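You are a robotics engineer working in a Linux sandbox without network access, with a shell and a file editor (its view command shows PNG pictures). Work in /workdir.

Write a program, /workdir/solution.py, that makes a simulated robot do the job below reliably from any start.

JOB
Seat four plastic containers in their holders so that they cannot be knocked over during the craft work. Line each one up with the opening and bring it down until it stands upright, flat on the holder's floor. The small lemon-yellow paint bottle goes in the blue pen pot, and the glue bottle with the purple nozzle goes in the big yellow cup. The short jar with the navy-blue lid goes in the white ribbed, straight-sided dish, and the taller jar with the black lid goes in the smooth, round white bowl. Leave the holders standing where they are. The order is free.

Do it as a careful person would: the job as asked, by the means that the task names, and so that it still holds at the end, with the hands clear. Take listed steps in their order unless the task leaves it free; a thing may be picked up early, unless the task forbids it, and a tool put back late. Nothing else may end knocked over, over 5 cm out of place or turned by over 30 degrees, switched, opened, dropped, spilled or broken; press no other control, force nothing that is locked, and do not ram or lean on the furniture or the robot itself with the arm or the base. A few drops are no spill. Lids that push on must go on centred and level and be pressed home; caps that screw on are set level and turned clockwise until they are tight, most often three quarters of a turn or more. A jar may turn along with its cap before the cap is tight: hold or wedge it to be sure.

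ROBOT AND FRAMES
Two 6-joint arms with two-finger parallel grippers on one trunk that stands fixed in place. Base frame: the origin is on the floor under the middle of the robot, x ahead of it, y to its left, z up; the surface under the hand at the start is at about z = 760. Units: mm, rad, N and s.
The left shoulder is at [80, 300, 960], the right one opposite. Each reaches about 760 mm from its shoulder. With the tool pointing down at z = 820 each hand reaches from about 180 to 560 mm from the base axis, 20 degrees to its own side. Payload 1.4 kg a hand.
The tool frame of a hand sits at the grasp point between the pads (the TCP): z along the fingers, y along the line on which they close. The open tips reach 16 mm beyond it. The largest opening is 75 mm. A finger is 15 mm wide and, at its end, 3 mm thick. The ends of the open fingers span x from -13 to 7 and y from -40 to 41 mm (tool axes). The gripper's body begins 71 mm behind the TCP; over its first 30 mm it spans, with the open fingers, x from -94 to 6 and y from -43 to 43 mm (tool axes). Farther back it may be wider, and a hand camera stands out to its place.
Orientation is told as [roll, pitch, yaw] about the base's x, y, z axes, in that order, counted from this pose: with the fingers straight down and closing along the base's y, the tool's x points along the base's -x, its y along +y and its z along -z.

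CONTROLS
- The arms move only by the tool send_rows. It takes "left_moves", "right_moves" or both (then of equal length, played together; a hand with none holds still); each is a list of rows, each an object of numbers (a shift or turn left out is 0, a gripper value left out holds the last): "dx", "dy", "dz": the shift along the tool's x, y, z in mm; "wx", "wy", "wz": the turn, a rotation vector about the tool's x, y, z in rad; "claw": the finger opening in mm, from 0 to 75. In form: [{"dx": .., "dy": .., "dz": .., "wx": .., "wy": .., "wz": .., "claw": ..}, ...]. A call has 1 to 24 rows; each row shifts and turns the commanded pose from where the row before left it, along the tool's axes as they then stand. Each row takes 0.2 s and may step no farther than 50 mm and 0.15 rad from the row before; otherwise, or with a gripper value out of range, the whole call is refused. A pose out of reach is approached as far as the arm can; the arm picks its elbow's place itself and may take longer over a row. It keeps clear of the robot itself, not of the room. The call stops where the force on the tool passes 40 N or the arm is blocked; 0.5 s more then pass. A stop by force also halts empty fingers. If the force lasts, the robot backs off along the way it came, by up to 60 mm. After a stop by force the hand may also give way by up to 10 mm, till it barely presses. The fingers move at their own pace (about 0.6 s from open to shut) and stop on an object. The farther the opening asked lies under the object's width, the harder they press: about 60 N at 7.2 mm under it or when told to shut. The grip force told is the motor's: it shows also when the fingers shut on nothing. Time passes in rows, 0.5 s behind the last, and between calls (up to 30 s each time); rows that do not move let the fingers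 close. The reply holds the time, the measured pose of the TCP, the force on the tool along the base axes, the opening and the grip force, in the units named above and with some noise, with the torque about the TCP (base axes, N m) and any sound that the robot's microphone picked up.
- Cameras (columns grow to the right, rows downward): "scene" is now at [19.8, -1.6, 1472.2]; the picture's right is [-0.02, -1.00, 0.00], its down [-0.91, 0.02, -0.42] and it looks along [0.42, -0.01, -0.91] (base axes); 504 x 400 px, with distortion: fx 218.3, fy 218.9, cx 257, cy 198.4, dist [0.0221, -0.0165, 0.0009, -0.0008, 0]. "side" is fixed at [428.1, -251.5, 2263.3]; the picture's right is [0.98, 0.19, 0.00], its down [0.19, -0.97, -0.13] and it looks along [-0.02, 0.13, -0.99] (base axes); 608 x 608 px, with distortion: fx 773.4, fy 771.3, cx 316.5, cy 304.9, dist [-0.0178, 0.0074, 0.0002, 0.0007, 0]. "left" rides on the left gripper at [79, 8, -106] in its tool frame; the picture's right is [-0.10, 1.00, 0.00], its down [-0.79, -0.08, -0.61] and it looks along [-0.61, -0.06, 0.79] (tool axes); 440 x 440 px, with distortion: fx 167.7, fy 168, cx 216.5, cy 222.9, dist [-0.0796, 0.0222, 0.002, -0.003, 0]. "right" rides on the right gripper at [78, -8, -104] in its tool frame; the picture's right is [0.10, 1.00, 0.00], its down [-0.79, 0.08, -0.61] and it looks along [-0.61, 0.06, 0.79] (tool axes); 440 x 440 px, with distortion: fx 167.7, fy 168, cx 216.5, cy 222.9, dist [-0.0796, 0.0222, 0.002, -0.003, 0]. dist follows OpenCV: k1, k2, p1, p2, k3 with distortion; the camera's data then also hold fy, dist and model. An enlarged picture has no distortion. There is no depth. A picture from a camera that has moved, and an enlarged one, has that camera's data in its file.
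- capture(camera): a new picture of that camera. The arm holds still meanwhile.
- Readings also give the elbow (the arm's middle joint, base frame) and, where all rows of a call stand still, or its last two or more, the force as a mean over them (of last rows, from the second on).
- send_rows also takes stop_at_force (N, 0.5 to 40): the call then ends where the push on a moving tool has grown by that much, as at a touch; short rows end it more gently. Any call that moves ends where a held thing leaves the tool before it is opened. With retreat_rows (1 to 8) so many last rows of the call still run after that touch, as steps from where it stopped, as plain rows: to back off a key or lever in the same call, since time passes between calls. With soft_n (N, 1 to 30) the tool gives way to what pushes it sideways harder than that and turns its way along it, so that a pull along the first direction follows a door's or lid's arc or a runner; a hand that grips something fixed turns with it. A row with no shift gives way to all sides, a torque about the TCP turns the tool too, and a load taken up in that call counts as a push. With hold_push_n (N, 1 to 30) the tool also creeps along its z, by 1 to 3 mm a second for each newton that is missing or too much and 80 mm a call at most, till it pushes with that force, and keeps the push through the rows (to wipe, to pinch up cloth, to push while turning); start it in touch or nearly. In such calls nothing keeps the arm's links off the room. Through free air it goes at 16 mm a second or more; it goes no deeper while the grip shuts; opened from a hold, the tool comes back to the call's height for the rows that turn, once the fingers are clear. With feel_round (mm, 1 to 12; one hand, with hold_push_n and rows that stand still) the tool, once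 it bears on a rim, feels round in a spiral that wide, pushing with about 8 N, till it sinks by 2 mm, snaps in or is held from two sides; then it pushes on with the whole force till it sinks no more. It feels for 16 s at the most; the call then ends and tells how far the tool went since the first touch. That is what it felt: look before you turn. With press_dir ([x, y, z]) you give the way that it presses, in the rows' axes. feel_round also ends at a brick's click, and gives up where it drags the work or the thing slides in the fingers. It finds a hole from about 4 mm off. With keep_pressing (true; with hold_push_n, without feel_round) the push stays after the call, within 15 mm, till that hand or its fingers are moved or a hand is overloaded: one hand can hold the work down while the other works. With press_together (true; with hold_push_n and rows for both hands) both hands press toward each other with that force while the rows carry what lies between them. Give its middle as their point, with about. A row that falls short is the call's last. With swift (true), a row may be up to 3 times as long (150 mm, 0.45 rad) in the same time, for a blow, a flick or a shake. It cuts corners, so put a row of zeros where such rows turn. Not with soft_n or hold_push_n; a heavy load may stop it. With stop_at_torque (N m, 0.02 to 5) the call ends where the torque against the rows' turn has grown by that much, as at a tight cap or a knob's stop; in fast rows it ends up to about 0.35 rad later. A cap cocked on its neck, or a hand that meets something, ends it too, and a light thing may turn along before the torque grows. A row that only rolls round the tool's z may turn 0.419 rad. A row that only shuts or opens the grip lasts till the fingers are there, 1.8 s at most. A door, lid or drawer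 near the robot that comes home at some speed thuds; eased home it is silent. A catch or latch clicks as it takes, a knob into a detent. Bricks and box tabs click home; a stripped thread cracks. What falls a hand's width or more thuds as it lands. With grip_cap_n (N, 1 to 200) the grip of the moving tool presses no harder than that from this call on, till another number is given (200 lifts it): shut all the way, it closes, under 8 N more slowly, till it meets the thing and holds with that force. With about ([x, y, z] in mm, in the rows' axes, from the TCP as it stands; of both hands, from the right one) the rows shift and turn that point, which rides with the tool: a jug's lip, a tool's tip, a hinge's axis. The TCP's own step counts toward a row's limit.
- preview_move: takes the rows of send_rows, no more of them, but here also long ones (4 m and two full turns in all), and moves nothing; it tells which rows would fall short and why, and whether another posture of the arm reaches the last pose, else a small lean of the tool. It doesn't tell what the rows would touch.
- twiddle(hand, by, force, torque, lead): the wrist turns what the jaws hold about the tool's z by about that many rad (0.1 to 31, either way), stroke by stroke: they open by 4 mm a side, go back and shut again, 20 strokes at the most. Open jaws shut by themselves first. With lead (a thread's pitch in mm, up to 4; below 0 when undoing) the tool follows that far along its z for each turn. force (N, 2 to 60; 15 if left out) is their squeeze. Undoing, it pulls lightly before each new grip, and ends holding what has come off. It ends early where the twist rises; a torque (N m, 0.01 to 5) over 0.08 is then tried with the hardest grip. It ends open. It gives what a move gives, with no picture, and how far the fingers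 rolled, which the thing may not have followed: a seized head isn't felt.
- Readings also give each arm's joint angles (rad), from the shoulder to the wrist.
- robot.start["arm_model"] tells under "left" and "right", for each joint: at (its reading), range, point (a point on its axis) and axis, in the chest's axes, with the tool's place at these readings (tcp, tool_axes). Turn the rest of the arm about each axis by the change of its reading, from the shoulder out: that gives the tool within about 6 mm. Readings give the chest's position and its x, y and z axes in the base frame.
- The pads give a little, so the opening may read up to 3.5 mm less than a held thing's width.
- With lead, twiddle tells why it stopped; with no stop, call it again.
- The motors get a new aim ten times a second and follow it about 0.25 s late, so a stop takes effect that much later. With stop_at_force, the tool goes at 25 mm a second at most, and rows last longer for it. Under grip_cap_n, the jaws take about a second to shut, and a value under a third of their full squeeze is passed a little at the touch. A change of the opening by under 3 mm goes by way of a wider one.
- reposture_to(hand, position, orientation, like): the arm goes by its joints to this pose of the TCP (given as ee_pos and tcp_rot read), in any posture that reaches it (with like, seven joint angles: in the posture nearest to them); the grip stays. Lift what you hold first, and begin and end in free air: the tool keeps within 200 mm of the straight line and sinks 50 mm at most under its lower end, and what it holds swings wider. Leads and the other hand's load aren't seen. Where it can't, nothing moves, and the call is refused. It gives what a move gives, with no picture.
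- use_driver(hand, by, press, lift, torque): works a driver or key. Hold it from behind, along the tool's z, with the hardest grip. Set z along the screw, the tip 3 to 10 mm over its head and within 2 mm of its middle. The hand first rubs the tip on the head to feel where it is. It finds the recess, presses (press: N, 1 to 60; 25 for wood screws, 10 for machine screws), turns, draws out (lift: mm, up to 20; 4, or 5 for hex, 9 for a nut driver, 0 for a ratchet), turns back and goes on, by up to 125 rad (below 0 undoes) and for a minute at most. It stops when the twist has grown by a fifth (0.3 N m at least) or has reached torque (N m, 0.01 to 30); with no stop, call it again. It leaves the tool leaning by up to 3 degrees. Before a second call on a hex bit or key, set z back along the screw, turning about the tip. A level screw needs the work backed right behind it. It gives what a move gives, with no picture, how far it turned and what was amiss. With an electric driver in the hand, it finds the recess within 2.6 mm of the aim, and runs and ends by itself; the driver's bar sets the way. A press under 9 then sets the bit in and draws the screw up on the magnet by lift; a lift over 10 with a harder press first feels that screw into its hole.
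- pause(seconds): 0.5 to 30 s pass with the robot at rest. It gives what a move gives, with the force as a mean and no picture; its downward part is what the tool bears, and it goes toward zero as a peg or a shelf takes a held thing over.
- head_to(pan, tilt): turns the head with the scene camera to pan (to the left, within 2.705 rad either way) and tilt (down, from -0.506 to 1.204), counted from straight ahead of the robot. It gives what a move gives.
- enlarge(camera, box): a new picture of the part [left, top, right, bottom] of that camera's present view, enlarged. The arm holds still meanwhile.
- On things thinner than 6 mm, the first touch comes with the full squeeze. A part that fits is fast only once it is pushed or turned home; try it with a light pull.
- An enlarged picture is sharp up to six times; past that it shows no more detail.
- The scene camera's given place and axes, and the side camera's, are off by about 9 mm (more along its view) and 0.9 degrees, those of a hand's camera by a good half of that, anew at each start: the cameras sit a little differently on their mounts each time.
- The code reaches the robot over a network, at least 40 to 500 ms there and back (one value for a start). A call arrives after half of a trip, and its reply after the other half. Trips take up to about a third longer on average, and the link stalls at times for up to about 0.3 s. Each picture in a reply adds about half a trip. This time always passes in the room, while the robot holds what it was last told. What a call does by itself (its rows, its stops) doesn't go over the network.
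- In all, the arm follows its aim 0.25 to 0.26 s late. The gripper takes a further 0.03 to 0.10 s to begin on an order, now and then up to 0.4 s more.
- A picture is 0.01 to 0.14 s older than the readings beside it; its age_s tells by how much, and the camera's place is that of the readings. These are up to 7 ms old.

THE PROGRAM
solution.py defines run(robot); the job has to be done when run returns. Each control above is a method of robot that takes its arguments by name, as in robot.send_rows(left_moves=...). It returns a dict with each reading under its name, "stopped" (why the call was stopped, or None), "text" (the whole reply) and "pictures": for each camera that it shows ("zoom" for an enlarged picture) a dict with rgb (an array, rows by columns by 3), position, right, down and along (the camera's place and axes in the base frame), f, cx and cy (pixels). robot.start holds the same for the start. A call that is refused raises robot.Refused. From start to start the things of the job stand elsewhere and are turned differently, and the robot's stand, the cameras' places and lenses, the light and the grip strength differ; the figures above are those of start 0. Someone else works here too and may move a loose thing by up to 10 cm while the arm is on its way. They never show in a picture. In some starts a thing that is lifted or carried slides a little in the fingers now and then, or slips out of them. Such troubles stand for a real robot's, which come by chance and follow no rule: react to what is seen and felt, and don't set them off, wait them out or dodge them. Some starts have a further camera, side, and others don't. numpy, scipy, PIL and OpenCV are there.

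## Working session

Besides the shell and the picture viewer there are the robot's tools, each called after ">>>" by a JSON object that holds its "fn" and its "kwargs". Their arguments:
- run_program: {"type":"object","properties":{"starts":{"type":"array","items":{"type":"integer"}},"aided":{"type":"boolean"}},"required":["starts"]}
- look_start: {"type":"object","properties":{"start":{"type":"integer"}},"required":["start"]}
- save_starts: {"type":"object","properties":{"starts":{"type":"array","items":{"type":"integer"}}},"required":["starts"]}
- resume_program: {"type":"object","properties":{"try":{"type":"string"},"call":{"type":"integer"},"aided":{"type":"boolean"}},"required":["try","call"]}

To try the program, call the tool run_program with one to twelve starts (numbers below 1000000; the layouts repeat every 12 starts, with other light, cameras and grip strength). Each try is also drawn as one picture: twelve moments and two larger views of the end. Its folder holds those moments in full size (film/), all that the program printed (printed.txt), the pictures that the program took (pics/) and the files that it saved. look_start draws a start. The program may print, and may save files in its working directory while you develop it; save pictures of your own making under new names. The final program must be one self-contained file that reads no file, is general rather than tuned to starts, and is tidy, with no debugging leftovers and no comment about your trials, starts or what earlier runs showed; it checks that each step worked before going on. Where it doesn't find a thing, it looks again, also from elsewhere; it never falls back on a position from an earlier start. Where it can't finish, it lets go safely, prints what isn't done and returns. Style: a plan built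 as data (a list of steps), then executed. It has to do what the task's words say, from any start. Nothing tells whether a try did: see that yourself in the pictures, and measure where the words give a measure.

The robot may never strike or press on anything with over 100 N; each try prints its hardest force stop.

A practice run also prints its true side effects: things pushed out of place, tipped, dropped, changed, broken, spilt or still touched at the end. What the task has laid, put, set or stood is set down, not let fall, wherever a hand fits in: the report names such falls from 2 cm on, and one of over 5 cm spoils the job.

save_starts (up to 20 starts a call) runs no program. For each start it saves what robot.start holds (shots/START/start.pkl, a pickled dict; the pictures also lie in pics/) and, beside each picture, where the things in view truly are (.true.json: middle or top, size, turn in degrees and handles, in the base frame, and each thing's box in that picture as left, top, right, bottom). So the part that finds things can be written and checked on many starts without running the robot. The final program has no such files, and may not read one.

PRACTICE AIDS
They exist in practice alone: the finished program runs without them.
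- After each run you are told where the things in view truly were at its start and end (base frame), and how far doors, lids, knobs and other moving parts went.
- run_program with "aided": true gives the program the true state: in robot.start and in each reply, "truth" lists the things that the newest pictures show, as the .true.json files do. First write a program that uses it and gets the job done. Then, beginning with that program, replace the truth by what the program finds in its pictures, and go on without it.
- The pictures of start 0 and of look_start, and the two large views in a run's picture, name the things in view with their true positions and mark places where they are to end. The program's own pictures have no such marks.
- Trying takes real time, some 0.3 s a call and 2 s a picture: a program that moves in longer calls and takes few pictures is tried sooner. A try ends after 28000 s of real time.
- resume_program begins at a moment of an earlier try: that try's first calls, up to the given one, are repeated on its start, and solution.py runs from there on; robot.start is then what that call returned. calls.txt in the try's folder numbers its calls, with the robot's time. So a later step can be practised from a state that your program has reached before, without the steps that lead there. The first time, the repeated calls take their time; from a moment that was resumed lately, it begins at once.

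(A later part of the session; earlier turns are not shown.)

```bash
cd /workdir/dev && cat p4_survey.py p5_arm.py
```

```text
# ---------------------------------------------------------------- finding things on the table

WORK_AREA = np.array([(300.0, -560.0), (740.0, 580.0)])


def resting(shape, axes):
    """The pose of a thing with these axes that rests at height zero with its middle over the origin."""
    return pose(np.r_[-(axes @ shape.middle)[:2], -(shape.skin @ axes[2]).min()], axes)


def is_level(frame):
    """Whether a thing stands, lies or is upside down, rather than leaning."""
    return abs(np.sin(2 * lean(frame))) < 1e-4


def leeway(shape, frame, play):
    """How far a thing's pose may be off (see slid), given how far it may be off along the table."""
    leaning, angle = not is_level(frame), np.clip(0.05 * play, 0.1, 0.3)
    directed = shape.oval or np.sin(lean(frame)) > 1e-4
    return np.array([play, play, min(play, 8.0) * leaning, angle * leaning, angle * leaning, angle * directed])


def slid(shape, frame, step):
    return nudge(step, apply(frame, shape.middle)) @ frame


def without(places, *shapes):
    return {shape: frame for shape, frame in places.items() if shape not in shapes}


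def distances(points, places):
    """How far each point is from the nearest of the things."""
    gaps = [shape.distance(apply(inverse(frame), points)) for shape, frame in places.items()]
    return np.min([np.full(points.shape[:-1], 1000.0)] + gaps, axis=0)


def seen_from(camera, places):
    back = inverse(camera)
    return {shape: back @ frame for shape, frame in places.items()}


class Search:
    """The search for one thing in one picture, among other things whose places are known."""
    LEANS = np.radians([8, 25, 45, 68, 90, 112, 135, 180])

    def __init__(self, picture, camera, shape, others, area=WORK_AREA):
        self.picture, self.camera, self.shape, self.others, self.area = picture, camera, shape, others, area

    def scene(self, frame):
        return seen_from(self.camera, {**self.others, self.shape: frame})

    def covers(self, points):
        return np.all((points[..., :2] > self.area[0]) & (points[..., :2] < self.area[1]), axis=-1)

    def shift_scores(self, scene, reach):
        """Shifts along the table, and how well the thing matches after each."""
        offsets = np.arange(-reach, reach, 3.5)
        shifts = np.array([(x, y, 0.0) for x in offsets for y in offsets])
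        moves = np.tile(np.eye(4), (len(shifts), 1, 1))
        moves[:, :3, 3] = shifts @ self.camera[:3, :3]
        return shifts, Template(self.picture, scene, [self.shape], whole=True, colouring=1.0).scores(moves, 4)

    def upright(self):
        """The likeliest poses of the thing if it stands free on the table."""
        shape, cell, matches = self.shape, 100.0, []
        for x in np.arange(*self.area[:, 0], cell) + cell / 2:
            for y in np.arange(*self.area[:, 1], cell) + cell / 2:
                frame = pose((x, y, TABLE_Z), turn(0.8 * UP))
                shifts, scores = self.shift_scores(seen_from(self.camera, {shape: frame}), cell / 2)
                for other, place in self.others.items():
                    gaps = np.linalg.norm((frame[:3, 3] + shifts - place[:3, 3])[:, :2], axis=1)
                    scores[gaps < 0.7 * (shape.radius + other.radius)] = 0.0
                matches.append((scores.max(), shifted(frame, shifts[scores.argmax()])))
        if shape.oval:
            return [frame @ pose(axes=turn(UP * heading)) for frame in best_of(matches, 2)
                    for heading in np.arange(6) * np.pi / 6]
        return best_of(matches, 4)

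    def sightings(self, colour):
        """Directions from the camera to the patches of a colour that no known thing explains."""
        layer = cv2.GaussianBlur(self.picture.colour(colour, 4), (0, 0), 3.0)
        rows, columns = np.nonzero((layer > 0.12) & (layer == cv2.dilate(layer, np.ones((15, 15)))))
        order = np.argsort(-layer[rows, columns])
        pixels = np.c_[columns, rows][order] - self.picture.centre
        rays = unit(np.c_[pixels, np.full(len(pixels), self.picture.f)]) @ self.camera[:3, :3].T
        eye = self.camera[:3, 3]
        points = eye + rays * (TABLE_Z + 40.0 - eye[2]) / np.minimum(rays[:, 2:], -0.01)
        open_ = self.covers(points)
        for other, frame in self.others.items():
            if other.colours[0][0] == colour:
                back = inverse(frame)
                open_ &= ~other.hides(apply(back, points + 100.0 * rays), apply(back, eye), margin=3.0)
        chosen = []
        while open_.any() and len(chosen) < 5:
            chosen.append(rays[open_.argmax()])
            open_ &= np.linalg.norm(points - points[open_.argmax()], axis=1) > 25.0
        return chosen

    def fallen(self):
        """The likeliest poses of a container that has fallen: onto its side, its lid or something else."""
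        shape, eye = self.shape, self.camera[:3, 3]
        colour, low, high = next(band for band in shape.colours if band[0] != "white")
        matches = {True: [], False: []}
        for ray in self.sightings(colour):
            for angle in self.LEANS:
                count = 1 + int((12 + shape.height / 8) * np.sin(angle))
                for heading in np.arange(count) * 2 * np.pi / count:
                    frame = shifted(resting(shape, turn(UP * heading) @ turn((angle, 0.0, 0.0))), UP * TABLE_Z)
                    mark = apply(frame, UP * (low + high) / 2)
                    frame = shifted(frame, eye + ray * (mark[2] - eye[2]) / ray[2] - mark)
                    shifts, scores = self.shift_scores(self.scene(frame), 30.0)
                    matches[is_level(frame)].append((scores.max(), shifted(frame, shifts[scores.argmax()])))
        inside = [shifted(frame, UP * other.floor) for other, frame in self.others.items() if other.bore]
        return [self.improved(frame) for frame in best_of(matches[True], 6) + best_of(matches[False], 10) + inside]

    def improved(self, frame):
        about = inverse(self.camera) @ pose(apply(frame, self.shape.middle))
        template = Template(self.picture, self.scene(frame), [self.shape], whole=True, colouring=0.5)
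        return slid(self.shape, frame, template.search(about, leeway(self.shape, frame, 5.0)))

    def refine(self, guess):
        """Fit the thing's pose near a guess. Gives how convincing the match is, and the pose."""
        shape = self.shape
        result = fit(self.picture, lambda step: self.scene(slid(shape, guess, step)),
                     leeway(shape, guess, 6.0), shapes=[shape])
        frame, support = slid(shape, guess, result.values), result.support.get(shape, 0.0)
        colour = self.colour_match(self.scene(frame))
        merit = support * (0.5 + colour) * result.count / (result.count + 15)
        if not is_level(frame):
            skin = apply(frame, shape.skin)
            propped = distances(skin, self.others).min() < 12.0 and skin[:, 2].min() > TABLE_Z - 12.0
            merit *= 0.87 * propped
        trace_guess(shape, frame, support, colour, result.count, merit)
        return merit * (support > 0.75 * FOUND and colour > 0.3), frame

    def colour_match(self, scene):
        """How well the visible parts of the thing have their colours, from 0 to 1."""
        shape, shares = self.shape, []
        for colour, low, high in shape.colours:
            patch = shape.patch(inverse(scene[shape])[:3, 3], low, high)
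            patch = apply(scene[shape], patch[in_sight(self.picture, scene, shape, patch)])
            if len(patch) >= 10:
                shares.append(float(self.picture.colour(colour, 2)[self.picture.index(patch)].mean()))
        return min(shares, default=0.0)

    def best(self, guesses):
        """The best pose near any of the guesses, or None."""
        matches = [match for match in map(self.refine, guesses) if match[0] > 0.0]
        return best_of(matches, 1)[0] if matches else None


def best_of(matches, count):
    """The poses of the best few of the matches (score, pose)."""
    return [frame for _, frame in sorted(matches, key=lambda match: -match[0])[:count]]


def adjust(picture, camera_of, spread, start, places, play, in_hand=None):
    """Fit a camera's six parameters together with the things' places.

    Gives the parameters, the places and how much of each thing's outline was found.
    """
    def places_of(values):
        return {shape: slid(shape, places[shape], step) for shape, step in zip(places, values[6:].reshape(-1, 6))}

    def scene_of(values):
        return {**seen_from(camera_of(values[:6]), places_of(values)), **(in_hand or {})}

    leeways = np.ravel([leeway(shape, frame, play) for shape, frame in places.items()])
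    result = fit(picture, scene_of, np.r_[spread, leeways], np.r_[start, 0 * leeways], list(places))
    return result.values[:6], places_of(result.values), result.support


def mosaic(shots):
    """One picture made of enlargements that a camera took from the same place."""
    f = min(shot["f"] for shot in shots)
    corners = np.array([(np.array(corner) - (shot["cx"], shot["cy"])) * f / shot["f"]
                        for shot in shots for corner in ((0, 0), shot["rgb"].shape[1::-1])])
    low, size = corners.min(axis=0), np.ptp(corners, axis=0).astype(int)
    grid = np.dstack(np.meshgrid(np.arange(size[0]), np.arange(size[1]))) + low
    total, weight = 0.0, 0.0
    for shot in shots:
        limits = np.array(shot["rgb"].shape[1::-1]) - 1
        pixels = grid * shot["f"] / f + (shot["cx"], shot["cy"])
        depth = np.minimum(pixels, limits - pixels)
        share = np.exp(np.clip(depth, -200.0, 30.0).sum(axis=2, keepdims=True) / 4)
        total = total + share * sample(shot["rgb"].astype(np.float32), np.clip(pixels, 0, limits))
        weight = weight + share
    return {**shots[0], "rgb": total / weight, "f": f, "cx": -low[0], "cy": -low[1]}


def head_picture(robot, pan, tilt):
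    """A sharp, wide picture from the head camera."""
    robot.head_to(pan=pan, tilt=tilt)
    lens = robot.start["pictures"]["scene"]
    limits = np.tile(lens["rgb"].shape[1::-1], 2)
    shots = []
    for middle in (-0.55, 0.0, 0.55):
        box = np.array([middle - 0.38, -0.32, middle + 0.38, 0.28]) * lens["f"] + [lens["cx"], lens["cy"]] * 2
        box = [int(edge) for edge in np.clip(box, 0, limits)]
        shots.append(robot.enlarge(camera="scene", box=box)["pictures"]["zoom"])
    return Picture(mosaic(shots))


# ---------------------------------------------------------------- the arms

class Trouble(Exception):
    """A step did not work."""


WIDE_OPEN = 75.0
TOOL_DOWN = np.diag([-1.0, 1.0, -1.0])
HAND_VIEW = [80, 0, 360, 280]
PAD = np.array([0.0, 0.0, 7.0])     # where, in the tool frame, a container's axis passes the pads


class Fingers:
    """The outline of both fingers in the tool frame, as the hand's camera sees it."""
    INNER = ((3.0, 0.0, 17.0), (-4.0, 0.0, 16.5), (-14.0, 0.0, 5.0), (-20.5, 0.0, -2.5), (-26.0, 0.4, -11.0),
             (-32.0, 0.8, -19.0), (-38.5, 1.3, -26.0))
    OUTER = ((7.0, 2.7, 15.5), (7.0, 5.4, 2.0), (7.0, 6.6, -6.0), (7.0, 10.7, -20.0), (7.0, 15.3, -31.0),
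             (7.0, 23.0, -49.0))
    END = ((6.0, 0.0, 16.5), (7.0, 2.7, 15.5))
    ROOT = ((7.0, 25.0, -57.0), (7.0, 25.0, -70.0), (-47.0, 0.0, -70.0), (-47.0, 0.0, -33.0))
    height, colours = 0.0, ()

    def __init__(self, opening):
        self.opening = opening

    def both(self, points):
        return [(np.array(points) + [0.0, self.opening / 2, 0.0]) * [1, side, 1] for side in (-1, 1)]

    def edges(self, _eye, spacing):
        lines = [along(line, spacing) for part in (self.INNER, self.OUTER) for line in self.both(part)]
        lines += [along(line, 0.4) for line in self.both(self.END)]
        return tuple(np.vstack(part) for part in zip(*lines))

    def blank_out(self, picture, mount):
        for finger in self.both(self.INNER + self.OUTER + self.ROOT):
            hull = cv2.convexHull(picture.project(apply(inverse(mount), finger)).astype(np.int32))
            cv2.fillConvexPoly(picture.free, hull, 0)
            cv2.polylines(picture.free, [hull], True, 0, 7)

    def paired(self, balls):
        return np.array([(x, side * (self.opening / 2 + y), z, radius) for side in (-1, 1) for x, y, z, radius in balls])

    def tips(self):
        """Balls (x, y, z, radius) that stand for the fingertips."""
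        return self.paired(((4, 1, 14, 3), (-3, 1, 13, 3), (4, 2, 5, 3), (-11, 2, 4, 3), (3, 3, -5, 4), (-18, 3, -5, 4)))

    def hand(self):
        """Balls that enclose the rest of the fingers, the gripper, its camera and the wrist."""
        fingers = self.paired(((0, 6, -18, 7), (-22, 6, -18, 8), (-3, 9, -31, 10), (-30, 9, -31, 11),
                               (-5, 15, -46, 14), (-10, 10, -65, 21), (-45, 10, -62, 21), (-75, 10, -68, 21)))
        gripper = [(x, y, -88, 29) for x in (-15, -70) for y in (-22, 22)]
        camera = [(86, 0, -113, 25), (55, 0, -120, 13), (30, 0, -125, 13), (5, 0, -130, 13)]
        wrist = [(-44, 0, -130, 36), (-44, 0, -175, 48), (-44, 0, -235, 60)]
        return np.vstack([fingers, gripper, camera, wrist])


def clearance(tools, balls, places, table_z=TABLE_Z):
    """For each tool pose, the least distance of the balls it carries from the table and the things."""
    centres = balls[:, :3] @ np.swapaxes(tools[..., :3, :3], -1, -2) + tools[..., None, :3, 3]
    return (np.minimum(centres[..., 2] - table_z, distances(centres, places)) - balls[:, 3]).min(axis=-1)


def backed_off(tools, rise, back=0.0):
    """Tool poses drawn up along the faces of the pads by rise, and back along the fingers."""
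    across, result = tools[..., :3, 1], tools.copy()
    result[..., :3, 3] += rise * unit(UP - across * across[..., 2:]) - back * tools[..., :3, 2]
    return result


class Arm:
    """One arm. Its methods take true tool poses; the readings differ from them by the slack."""
    UPPER_ARM, FOREARM, FOREARM_BEND, WRIST, SHOULDER_OFFSET = 264.0, 252.2, 0.2402, 74.0, 20.0
    WRIST_IN_TOOL = (-44.0, 0.0, -166.3)
    WRIST_RANGE = np.array([1.51, 1.3, 2.0])
    PLAY = np.array([0.0025, 0.011, 0.008, 0.008, 0.003, 0.003])     # the dead band that friction gives each joint
    STIFFNESS = np.array([80e3, 80e3, 80e3, 10e3, 10e3, 10e3])      # N mm / rad

    def __init__(self, robot, name):
        self.robot, self.name = robot, name
        self.state = robot.start
        first, second = np.array(self.state["arm_model"][name]["point"][:2]) + self.state["chest position"]
        self.base = np.array([first[0], first[1], second[2]])
        self.side = np.sign(self.base[1])
        self.aim = self.reading()
        self.told_mount = inverse(self.aim) @ camera_pose(self.state["pictures"][name])
        self.mount = self.told_mount
        self.slack = np.zeros(6)
        self.droop = np.zeros(6)    # what the joints give beyond what the load explains
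        self.last_look = None       # the reading at which the slack was last measured
        self.load, self.load_pose, self.held_at = None, None, 0.0

    # Where the hand is.

    def reading(self):
        axes = Rotation.from_euler("xyz", self.state[f"{self.name}_tcp_rot"]).as_matrix()
        return pose(self.state[f"{self.name}_ee_pos"], axes @ TOOL_DOWN)

    @staticmethod
    def with_slack(frames, slack):
        return pose(slack[:3]) @ frames @ pose(axes=turn(slack[3:]))

    def tool(self):
        return self.with_slack(self.reading(), self.slack)

    def doubt(self):
        """By about how much the slack may have changed since it was measured."""
        if self.last_look is None:
            return np.repeat([16.0, 0.06], 3)
        travel = np.linalg.norm((self.reading() - self.last_look)[:3, 3])
        change = self.angles(self.reading()) - self.angles(self.last_look)
        wrist_turn = np.linalg.norm([change[1:4].sum(), *change[4:]])
        return np.repeat([min(2.0 + travel / 30, 8.0), 0.004 + travel / 1e5 + 0.03 * wrist_turn], 3)

    def camera(self):
        return self.tool() @ self.mount

    def load_place(self):
        return self.tool() @ self.load_pose

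    def opening(self):
        return self.state[f"{self.name}_opening"]

    def force(self):
        return np.array(self.state[f"{self.name}_contact_force"])

    # Where it can go.

    def bearing(self, point):
        return np.arctan2(point[1] - self.base[1], point[0] - self.base[0])

    def station(self, bearing, outward, height, tilt):
        """The tool at a bearing to the arm's own side and a height over the table, leaning outward by tilt."""
        frame = pose((outward, 0.0, TABLE_Z + height - self.base[2]), turn((0.0, -tilt, 0.0)) @ TOOL_DOWN)
        return pose(self.base, turn(UP * bearing * self.side)) @ frame

    def parked(self):
        return self.station(1.1, 260.0, 280.0, 0.6)

    def solve(self, frames):
        """The joint angles that give readings, and about how many mm these lie within the arm's reach."""
        x, y, z = np.moveaxis(frames[..., :3, :3] @ self.WRIST_IN_TOOL + frames[..., :3, 3] - self.base, -1, 0)
        bearing, outward = np.arctan2(y, x), np.hypot(x, y)
        ahead, left, up = np.moveaxis(frames[..., :3, :3], (-2, -1), (0, 1))
        ahead, left = np.cos(bearing) * ahead + np.sin(bearing) * left, np.cos(bearing) * left - np.sin(bearing) * ahead
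        slope = np.arctan2(up[2], ahead[2])
        x, z = outward - self.WRIST * np.cos(slope) - self.SHOULDER_OFFSET, z - self.WRIST * np.sin(slope)
        span, rise = np.hypot(x, z), np.arctan2(z, x)
        upper, lower = (np.arccos(np.clip((span ** 2 + near ** 2 - far ** 2) / (2 * span * near), -1.0, 1.0))
                        for near, far in ((self.UPPER_ARM, self.FOREARM), (self.FOREARM, self.UPPER_ARM)))
        across = np.sin(slope) * ahead - np.cos(slope) * up
        angles = np.stack([bearing, -rise - upper, upper + lower, rise - lower - self.FOREARM_BEND - slope,
                           np.arcsin(np.clip(left[2], -1.0, 1.0)), np.arctan2(-across[1], across[0])], axis=-1)
        limits = [self.UPPER_ARM + self.FOREARM - 5.0 - span, span - 120.0, x - 20.0,
                  200 * np.min(self.WRIST_RANGE - abs(angles[..., 3:]), axis=-1)]
        return angles, np.min(limits, axis=0)

    def angles(self, frames):
        return self.solve(frames)[0]

    def frame_at(self, angles):
        """The reading that belongs to the joint angles."""
        frame = pose(self.base)
        lengths = (0.0, self.SHOULDER_OFFSET, self.UPPER_ARM, self.FOREARM, self.WRIST, 0.0)
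        bends = (0.0, 0.0, 0.0, self.FOREARM_BEND, 0.0, 0.0)
        for length, axis, angle in zip(lengths, np.eye(3)[[2, 1, 1, 1, 2, 0]], angles + bends):
            frame = frame @ pose((length, 0.0, 0.0), turn(axis * angle))
        return frame @ pose(axes=turn((0.0, np.pi / 2, 0.0))) @ inverse(pose(self.WRIST_IN_TOOL))

    def posture(self, tools):
        return self.angles(self.with_slack(tools, -self.slack))

    def spare_reach(self, tools):
        return self.solve(self.with_slack(tools, -self.slack))[1]

    def sweep(self, start, end, stride):
        """Poses from start to end, at most stride apart, on an arc about the shoulder."""
        ends = []
        for frame in (start, end):
            bearing = self.bearing(frame[:3, 3])
            local = inverse(pose(self.base, turn(UP * bearing))) @ frame
            ends.append(np.r_[local[:3, 3], bearing, Rotation.from_matrix(local[:3, :3] @ TOOL_DOWN).as_euler("YXZ")])
        change = ends[1] - ends[0]
        length = max(np.hypot(np.linalg.norm(change[:3]), change[3] * max(ends[0][0], ends[1][0])),
                     300.0 * abs(change[3:]).sum())
        return [pose(self.base, turn(UP * way[3])) @ pose(way[:3], Rotation.from_euler("YXZ", way[4:]).as_matrix() @ TOOL_DOWN)
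                for way in np.linspace(*ends, int(length / stride) + 2)[1:]]

    def path(self, stations, stride):
        return [frame for start, end in zip(stations, stations[1:]) for frame in self.sweep(start, end, stride)]

    def balls(self):
        """Balls in the tool frame that stand for the hand and what it holds."""
        fingers = Fingers(self.opening())
        skin = apply(self.load_pose, self.load.skin) if self.load else np.zeros((0, 3))
        return np.vstack([fingers.tips(), fingers.hand(), np.c_[skin, np.full(len(skin), 2.0)]])

    def drawn_in(self, frame, by):
        return shifted(frame, -by * unit((frame[:3, 3] - self.base) * [1, 1, 0]))

    def route(self, goal, places):
        """Stations on a short way to the goal that stays in reach and clear of the things."""
        start, balls = self.tool(), self.balls()
        least = np.clip(clearance(np.array([start, goal]), balls, places).min() - 3.0, 0.5, 10.0)
        least_reach = min(0.0, self.spare_reach(start) - 1.0)
        best = (np.inf, None)
        for level in max(start[2, 3], goal[2, 3]) + np.arange(0.0, 200.0, 20.0):
            for slant, detour in ((0.0, 0.0), (0.8, 0.0), (0.0, 90.0), (0.8, 90.0), (0.0, 170.0)):
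                out, back = (self.drawn_in(shifted(frame, UP * (level - frame[2, 3])), slant * (level - frame[2, 3]))
                             for frame in (start, goal))
                crossing = self.sweep(out, back, 15.0)
                stations = [out, self.drawn_in(crossing[len(crossing) // 2], detour), back, goal]
                frames = np.array(self.path([start] + stations, 15.0))
                gaps = clearance(frames, balls, places)
                cost = len(frames) + np.sum(np.maximum(28.0 - gaps, 0.0) ** 2) / 40
                if cost < best[0] and gaps[1:].min() >= least and self.spare_reach(frames).min() >= least_reach:
                    best = (cost, stations)
        if best[1] is None:
            raise Trouble(f"the {self.name} hand has no clear way")
        return best[1]

    # Moving.

    def sag(self, angles, weight):
        """How far the joints give under a weight in the hand."""
        point = apply(self.load_pose, 0.85 * self.load.middle) if self.load else PAD
        heights = np.array([apply(self.frame_at(angles + step), point)[2] for step in 0.001 * np.eye(7, 6)])
        return weight * (heights[6] - heights[:6]) / 0.001 / self.STIFFNESS

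    def send(self, rows, aim, **options):
        try:
            self.state = self.robot.send_rows(**{f"{self.name}_moves": rows}, **options)
        except self.robot.Refused as refusal:
            raise Trouble(f"a move was refused: {refusal}") from refusal
        stopped = self.state["stopped"]
        self.aim = self.reading() if stopped or f"{self.name} hand out of reach" in self.state["text"] else aim
        if self.load and self.opening() < self.held_at / 2:
            lost, self.load = self.load, None
            raise Trouble(f"the {lost.name} slipped out of the fingers")
        if stopped:
            raise Trouble(f"the {self.name} hand was stopped: {stopped}")

    def command(self, aims, stride, **options):
        """Lead the commanded pose through the aims."""
        frames = [self.aim] + self.path([self.aim] + aims, stride)
        for first in range(0, len(frames) - 1, 24):
            part = frames[first:first + 25]
            moves = [np.r_[(inverse(start) @ end)[:3, 3], turn_between(start, end)] for start, end in zip(part, part[1:])]
            self.send([dict(zip(("dx", "dy", "dz", "wx", "wy", "wz"), map(float, move))) for move in moves],
                      part[-1], **options)

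    def give(self, angles):
        return self.sag(angles, self.load.weight if self.load else 0.0) + self.droop

    def follow(self, stations):
        """Move through free air."""
        self.command([self.frame_at(angles - self.give(angles)) for angles in map(self.posture, stations)],
                     20.0 if self.load else 35.0)

    def edge_to(self, goal):
        """A short, slow move that allows for the joints' friction and for the load."""
        start, end = self.angles(self.reading()), self.posture(goal)
        lead = self.PLAY * np.clip((end - start) / 0.003, -1.0, 1.0)
        self.command([self.frame_at(angles + lead - self.give(angles)) for angles in (start, end)],
                     6.0, stop_at_force=20.0)

    def bear_down(self, force):
        """Stay in place, leave the load's weight to what it stands on and add the force."""
        angles = self.angles(self.reading())
        self.command([self.frame_at(angles + self.sag(angles, force))], 4.0)

    def touch_down(self, start, depth):
        """Lower the load in small steps from start till it goes no farther, and leave its weight there."""
        last = np.inf
        for drop in np.arange(0.0, depth, 3.0):
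            goal = shifted(start, -drop * UP)
            self.edge_to(goal)
            height, aimed = (apply(tool @ self.load_pose, self.load.middle)[2] for tool in (self.tool(), goal))
            trace("  probe", drop, height - aimed, last - height, self.force())
            if height - aimed > (3.0 if last - height < 1.0 else 6.0) and last - height < 2.0:
                self.bear_down(1.0)
                self.bear_down(0.0)
                return
            last = height
        raise Trouble(f"the {self.load.name} does not meet the floor")

    def miss(self, goal):
        """How far the pads, or the foot of what they hold, are from where the goal would put them."""
        point = self.load_pose[:3, 3] if self.load else PAD
        return float(np.linalg.norm((apply(self.tool(), point) - apply(goal, point)) * [1.0, 1.0, 0.5]))

    def settle_at(self, goal, tolerance):
        for _ in range(4):
            self.edge_to(goal)
            error = self.angles(self.reading()) - self.posture(goal)
            self.droop = np.clip(0.9 * self.droop + 0.35 * error, -0.012, 0.012)
            trace("   edge", (self.tool() - goal)[:3, 3], np.degrees(turn_between(goal, self.tool())), self.miss(goal), error * 1000)
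            if self.miss(goal) < tolerance:
                break

    def set_fingers(self, opening):
        self.send([{"claw": float(min(opening, WIDE_OPEN))}, {}], self.aim)

    # Its camera.

    def picture(self, box=None):
        return Picture(self.robot.enlarge(camera=self.name, box=box or HAND_VIEW)["pictures"]["zoom"])

    def find_mount(self):
        """Measure where the camera sits on the hand, from the open fingers in its picture."""
        picture, fingers = self.picture([120, 130, 320, 330]), Fingers(self.opening())
        camera = inverse(self.told_mount)
        spread = np.array([4.0, 4.0, 4.0, 0.006, 0.006, 0.006])
        start = Template(picture, {fingers: camera}, [fingers]).search(np.eye(4), spread)
        result = fit(picture, lambda step: {fingers: nudge(step) @ camera}, spread, start)
        trace("mount", self.name, result.values[:3], np.degrees(result.values[3:]), result.support.get(fingers))
        if result.support.get(fingers, 0.0) < 0.5:
            return False
        self.mount = inverse(nudge(result.values) @ camera)
        return True
```

```bash
cd /workdir/dev && cat p6_map.py p7_planner.py
```

```text
# ---------------------------------------------------------------- what is known of the table

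HEAD_VIEWS = ((0.0, 0.95), (0.35, 1.0), (-0.35, 1.0))
CERTAIN = FOUND + 0.1
LARGEST_FIRST = sorted(THINGS, key=lambda shape: -shape.height * shape.radius)


class Table:
    """The places of the things, kept up to date from the cameras."""

    def __init__(self, robot):
        self.robot = robot
        self.places = {}            # the last known pose of each thing that is not in a hand
        self.homes = {}             # where each thing was first seen
        self.missing = set(THINGS)  # the things that are not known to be at their places
        self.head_error = np.zeros(6)

    def in_holder(self, container):
        holder = HOLDER_OF.get(container)
        return (container in self.places and holder in self.places
                and apart(self.places[container], self.places[holder]) < 0.8 * holder.bore)

    def put(self, shape, frame):
        """Note a thing's new place; what stands in it goes along."""
        for container, holder in HOLDER_OF.items():
            if holder is shape and self.in_holder(container):
                self.places[container] = shifted(self.places[container], (frame - self.places[holder])[:3, 3])
        self.places[shape] = frame
        self.homes.setdefault(shape, frame[:2, 3])
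        self.missing.discard(shape)

    def take(self, shape):
        self.missing.add(shape)
        return self.places.pop(shape)

    def spots(self):
        """Points that are surely on the table, since they lie between things that stood on it."""
        homes = list(self.homes.values())
        return np.array([(*(2 * one + other) / 3, TABLE_Z) for one in homes for other in homes])

    # The head camera.

    def guesses(self, search, thorough):
        shape = search.shape
        last = [self.places[shape]] if shape in self.places else []
        if thorough:
            return last + search.upright() + (search.fallen() if shape in HOLDER_OF else [])
        if shape not in self.homes:
            return search.upright()
        return [] if shape in self.missing else last

    def survey_from(self, pan, tilt, sought):
        """Check the known places, then search for those of the sought things that are not there."""
        picture = head_picture(self.robot, pan, tilt)
        spread = np.array([0.0, 0.0, 15.0, 0.02, 0.02, 0.0])

        def camera_of(change):
            return nudge(self.head_error + change, picture.camera[:3, 3]) @ picture.camera

        found = {}
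        for shapes, thorough, least in ((THINGS, False, CERTAIN), (sought, True, FOUND)):
            for shape in LARGEST_FIRST:
                if shape in shapes and shape not in found:
                    search = Search(picture, camera_of(0.0), shape, found)
                    frame = search.best(self.guesses(search, thorough))
                    if frame is not None:
                        found[shape] = frame
            change, found, support = adjust(picture, camera_of, spread, np.zeros(6), found, 30.0)
            trace_fit(picture, seen_from(camera_of(change), found), support)
            self.head_error = self.head_error + change
            found = {shape: frame for shape, frame in found.items() if support.get(shape, 0.0) > least}
            trace("survey", self.head_error[2], np.degrees(self.head_error[3:5]), support)
            if sought <= set(found):
                break
        for shape in sorted(found, key=lambda shape: shape in HOLDER_OF):
            self.put(shape, found[shape])
            trace_place(shape, found[shape])
        return sought - set(found)

    def survey(self):
        """Map the table with the head camera, from further directions if something is missing."""
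        sought = set(THINGS)
        for pan, tilt in HEAD_VIEWS:
            sought = {shape for shape in self.survey_from(pan, tilt, sought) if not self.in_holder(shape)}
            if not sought:
                break
        self.missing |= sought

    # The hands' cameras.

    def see_load(self, arm, picture):
        """Measure how the held container sits in the fingers; it may have slid, or swung about the pads."""
        tool, spread = inverse(arm.mount), np.array([7.0, 2.0, 7.0, 0.05, 0.14, 0.05])
        for swing in (0.0, 0.35, -0.35, 0.7, -0.7, 1.05, -1.05, 1.4, -1.4):
            expected = tool @ nudge((0.0, 0.0, 0.0, 0.0, swing, 0.0), PAD) @ arm.load_pose
            frame = track(picture, {**seen_from(arm.camera(), self.places), arm.load: expected}, arm.load, tool, spread)
            if frame is not None:
                arm.load_pose = arm.mount @ frame
                return
        raise Trouble(f"the {arm.load.name} is not seen in the hand")

    def see_things(self, arm, picture, places):
        """Fit the hand's true pose and the places to a picture.

        Gives, for each thing in view, whether it showed; at a new place it has to show more clearly.
        """
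        reading = picture.camera @ inverse(arm.told_mount)
        in_hand = {arm.load: inverse(arm.mount) @ arm.load_pose} if arm.load else {}
        spread = arm.doubt()

        def camera_of(change):
            return arm.with_slack(reading, arm.slack + change) @ arm.mount

        template = Template(picture, {**seen_from(camera_of(0.0), places), **in_hand}, places)
        step = template.search(inverse(arm.mount), spread)
        results = [adjust(picture, camera_of, spread, start, places, 1.5, in_hand)
                   for start in (np.zeros(6), -np.r_[reading[:3, :3] @ step[:3], step[3:]])]
        change, fitted, support = max(results, key=lambda result: sum(share ** 2 for share in result[2].values())
                                      - 0.005 * np.sum((result[0] / spread) ** 2))
        trace("  table", arm.slack[:3] + change[:3], np.degrees(arm.slack[3:] + change[3:]), support)
        trace_fit(picture, {**seen_from(camera_of(change), fitted), **in_hand}, {**support, **{s: 1.0 for s in in_hand}}, arm.load)
        shown = {shape: share > (FOUND if places[shape] is self.places.get(shape) else CERTAIN)
                 and np.all(abs(change) < 5 * spread) for shape, share in support.items()}
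        if any(shown.values()):
            arm.slack, arm.last_look = arm.slack + change, reading
        for shape in sorted(filter(shown.get, shown), key=lambda shape: shape in HOLDER_OF):
            self.put(shape, fitted[shape])
            trace_place(shape, fitted[shape])
        return shown

    def look(self, arm, wanted=None, sought=()):
        """Take a picture from a hand and bring what is known up to date.

        The wanted thing must show, at its place or near it. The sought things are searched for everywhere.
        """
        picture = arm.picture()
        Fingers(arm.opening()).blank_out(picture, arm.mount)
        if arm.load:
            self.see_load(arm, picture)
        shown = self.see_things(arm, picture, dict(self.places))
        areas = {shape: frame[:2, 3] + [[-150.0], [150.0]] for shape, frame in self.places.items()
                 if not shown.get(shape, shape is not wanted) and apart(frame, arm.tool()) < 220.0
                 and (shape is wanted or not self.in_holder(shape))}
        areas.update({shape: WORK_AREA for shape in sought if not shown.get(shape)})
        for shape in filter(areas.__contains__, LARGEST_FIRST):
            search = Search(picture, arm.camera(), shape, without(self.places, shape), areas[shape])
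            frame = search.best(self.guesses(search, True) if shape in (wanted, *sought) else search.upright())
            trace("  relocated", shape, None if frame is None else frame[:3, 3])
            if frame is not None:
                shown = self.see_things(arm, picture, {**self.places, shape: frame})
        if wanted and not shown.get(wanted):
            self.missing.add(wanted)
            raise Trouble(f"the {wanted.name} is not where it was")
        return picture


# ---------------------------------------------------------------- choosing how to move a container

HOVER, STAND_OFF, OVER_RIM = 35.0, 60.0, 18.0
LOOSE = 10.0        # how much the fingers open to let go
UPRIGHT, LYING = 0.0, np.pi / 2
AWKWARD, DEAD_END = 3e3, 1e5    # costs
HEADINGS = np.array([pose(axes=turn(UP * angle)) for angle in np.radians(np.arange(0, 360, 10))])
TILTS = np.array([pose(axes=turn((0.0, -angle, 0.0)) @ TOOL_DOWN) for angle in np.radians([35, 45, *range(-170, 181, 10)])])


@dataclass
class Grip:
    arm: Arm
    tool: np.ndarray        # the tool's pose in the container's frame
    opening: float          # of the fingers on their way in
    width: float            # of the container between the pads
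    cost: float


@dataclass
class Transfer:
    grip: Grip
    goal: np.ndarray        # the container's pose at the end
    cost: float
    holder: Shape = None    # none for a place on the table


def cost_of(option):
    return option.cost


def shortage(room, enough):
    """A cost that grows without bound as the room runs out."""
    return np.where(room > 0.0, 300.0 * np.maximum(enough / np.maximum(room, 1e-6) - 1.0, 0.0), np.inf)


def strain(arm, stations, opening, others):
    """How awkward it is to pass through the stations; each is an array of tool poses, one for each option."""
    stations, fingers = np.array(stations), Fingers(opening)
    angles = arm.posture(stations[0])
    tilt = np.pi / 2 - arm.FOREARM_BEND - angles[..., 1:4].sum(axis=-1)
    costs = 150.0 * np.sum(angles[..., 4:] ** 2, axis=-1) + 500.0 * (tilt - 0.65) ** 2
    costs += shortage(arm.spare_reach(stations).min(axis=0), 25.0) + shortage(-stations[0][..., 2, 2] - 0.3, 0.1)
    open_ = np.isfinite(costs)
    costs[open_] += (shortage(clearance(stations[:, open_], fingers.tips(), others).min(axis=0) + 2.5, 12.0)
                     + shortage(clearance(stations[0][open_], fingers.tips(), {}) - 2.0, 6.0)
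                     + shortage(clearance(stations[:, open_], fingers.hand(), others).min(axis=0), 30.0))
    return costs


def transfers(container, grips, attitude, spots, rise, others):
    """For each spot, the best way to put a container down there from the given height, or None."""
    best = [None] * len(spots)
    for grip in grips:
        rolled = pose(axes=turn((attitude, 0.0, 0.0))) @ HEADINGS[::18 if container.oval else 1]
        frame = resting(container, rolled[np.argmin((rolled @ grip.tool)[:, 2, 2])][:3, :3])
        goals = np.array([pose(spot) @ HEADINGS @ frame for spot in spots])
        tools = goals @ grip.tool
        costs = grip.cost + strain(grip.arm, [tools, shifted(tools, UP * rise)], grip.width + LOOSE, others)
        for spot, heading in enumerate(costs.argmin(axis=1)):
            if costs[spot, heading] < (best[spot].cost if best[spot] else np.inf):
                best[spot] = Transfer(grip, goals[spot, heading], costs[spot, heading])
    return best


class Planner:
    """The ways to move one container among the other things."""

    def __init__(self, arms, table, container):
        self.arms, self.table, self.container = arms, table, container
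        self.others = without(table.places, container)

    def grips(self, place):
        """The ways to take the container from a place: the best direction for each tilt and height."""
        container, grips = self.container, []
        for rank, height in enumerate(container.grip_heights):
            width = container.width_at(height)
            options = pose(UP * height) @ HEADINGS @ TILTS[:, None] @ pose(-PAD)
            options = options[clearance(options[:, 0], Fingers(WIDE_OPEN).hand(), {container: pose()}, -np.inf) > 1.0]
            tools = place @ options
            stations = [tools, backed_off(tools, HOVER / 2), backed_off(tools, HOVER), backed_off(tools, HOVER, STAND_OFF)]
            openings = (WIDE_OPEN, min(width + 12.0, WIDE_OPEN))
            for arm in self.arms:
                costs = np.array([strain(arm, stations, opening, self.others) + 400.0 * (rank + narrow)
                                  for narrow, opening in enumerate(openings)])
                for tilt in np.flatnonzero(np.isfinite(costs).any(axis=(0, 2))):
                    narrow, heading = np.unravel_index(costs[:, tilt].argmin(), costs[:, tilt].shape)
                    grips.append(Grip(arm, options[tilt, heading], openings[narrow], width, costs[narrow, tilt, heading]))
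        return grips

    def into_holder(self, grips):
        """The best way to seat the container, gripped near its top with the camera looking from the side."""
        holder = HOLDER_OF[self.container]
        if holder in self.table.missing:
            return None
        grips = [grip for grip in grips if 0.3 < np.arctan2(-grip.tool[2, 0], -grip.tool[2, 2]) < 1.1
                 and apply(grip.tool, PAD)[2] + holder.floor > holder.height - 10.0]
        seat, others = self.others[holder][:3, 3] + UP * holder.floor, without(self.others, holder)
        if distances(seat + UP * np.arange(0.0, 200.0, 10.0)[:, None], others).min() < self.container.radius:
            return None
        transfer, = transfers(self.container, grips, UPRIGHT, [seat], holder.height - holder.floor + OVER_RIM + 10.0, others)
        return transfer and replace(transfer, holder=holder)

    def onto_table(self, grips, place, attitude):
        """The best way to put the container on a free spot from which the job can go on."""
        container = self.container
        extent = np.hypot(container.radius, np.sin(attitude) * container.height / 2)
        spots = self.table.spots()
        room = np.min([distances(spots + UP * z, self.others) for z in range(0, 160, 25)], axis=0) - extent
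        spots, room = spots[room > 8.0], room[room > 8.0]
        surcharges = shortage(room - 8.0, 30.0) + np.linalg.norm(spots - place[:3, 3], axis=1)
        options = [replace(transfer, cost=transfer.cost + surcharge) for transfer, surcharge
                   in zip(transfers(container, grips, attitude, spots, 60.0, self.others), surcharges) if transfer]
        options = sorted(options, key=cost_of)[:12]
        for option in options:
            grips = self.grips(option.goal)
            sequel = self.into_holder(grips) if attitude == UPRIGHT else transfers(
                container, grips, UPRIGHT, [(*option.goal[:2, 3], TABLE_Z)], 60.0, self.others)[0]
            option.cost += sequel.cost if sequel else DEAD_END
        return min(options, key=cost_of, default=None)

    def best(self, grips, place):
        """Into the holder if that can be done; else onto the table, standing or at least lying better."""
        seating = self.into_holder(grips) if lean(place) < 0.8 else None
        if seating and seating.cost < AWKWARD:
            return seating
        options = [seating, self.onto_table(grips, place, UPRIGHT)]
        if not any(options) and lean(place) > 0.8:
            options.append(self.onto_table(grips, place, LYING))
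        return min((option for option in options if option and option.cost < DEAD_END), key=cost_of, default=None)
```

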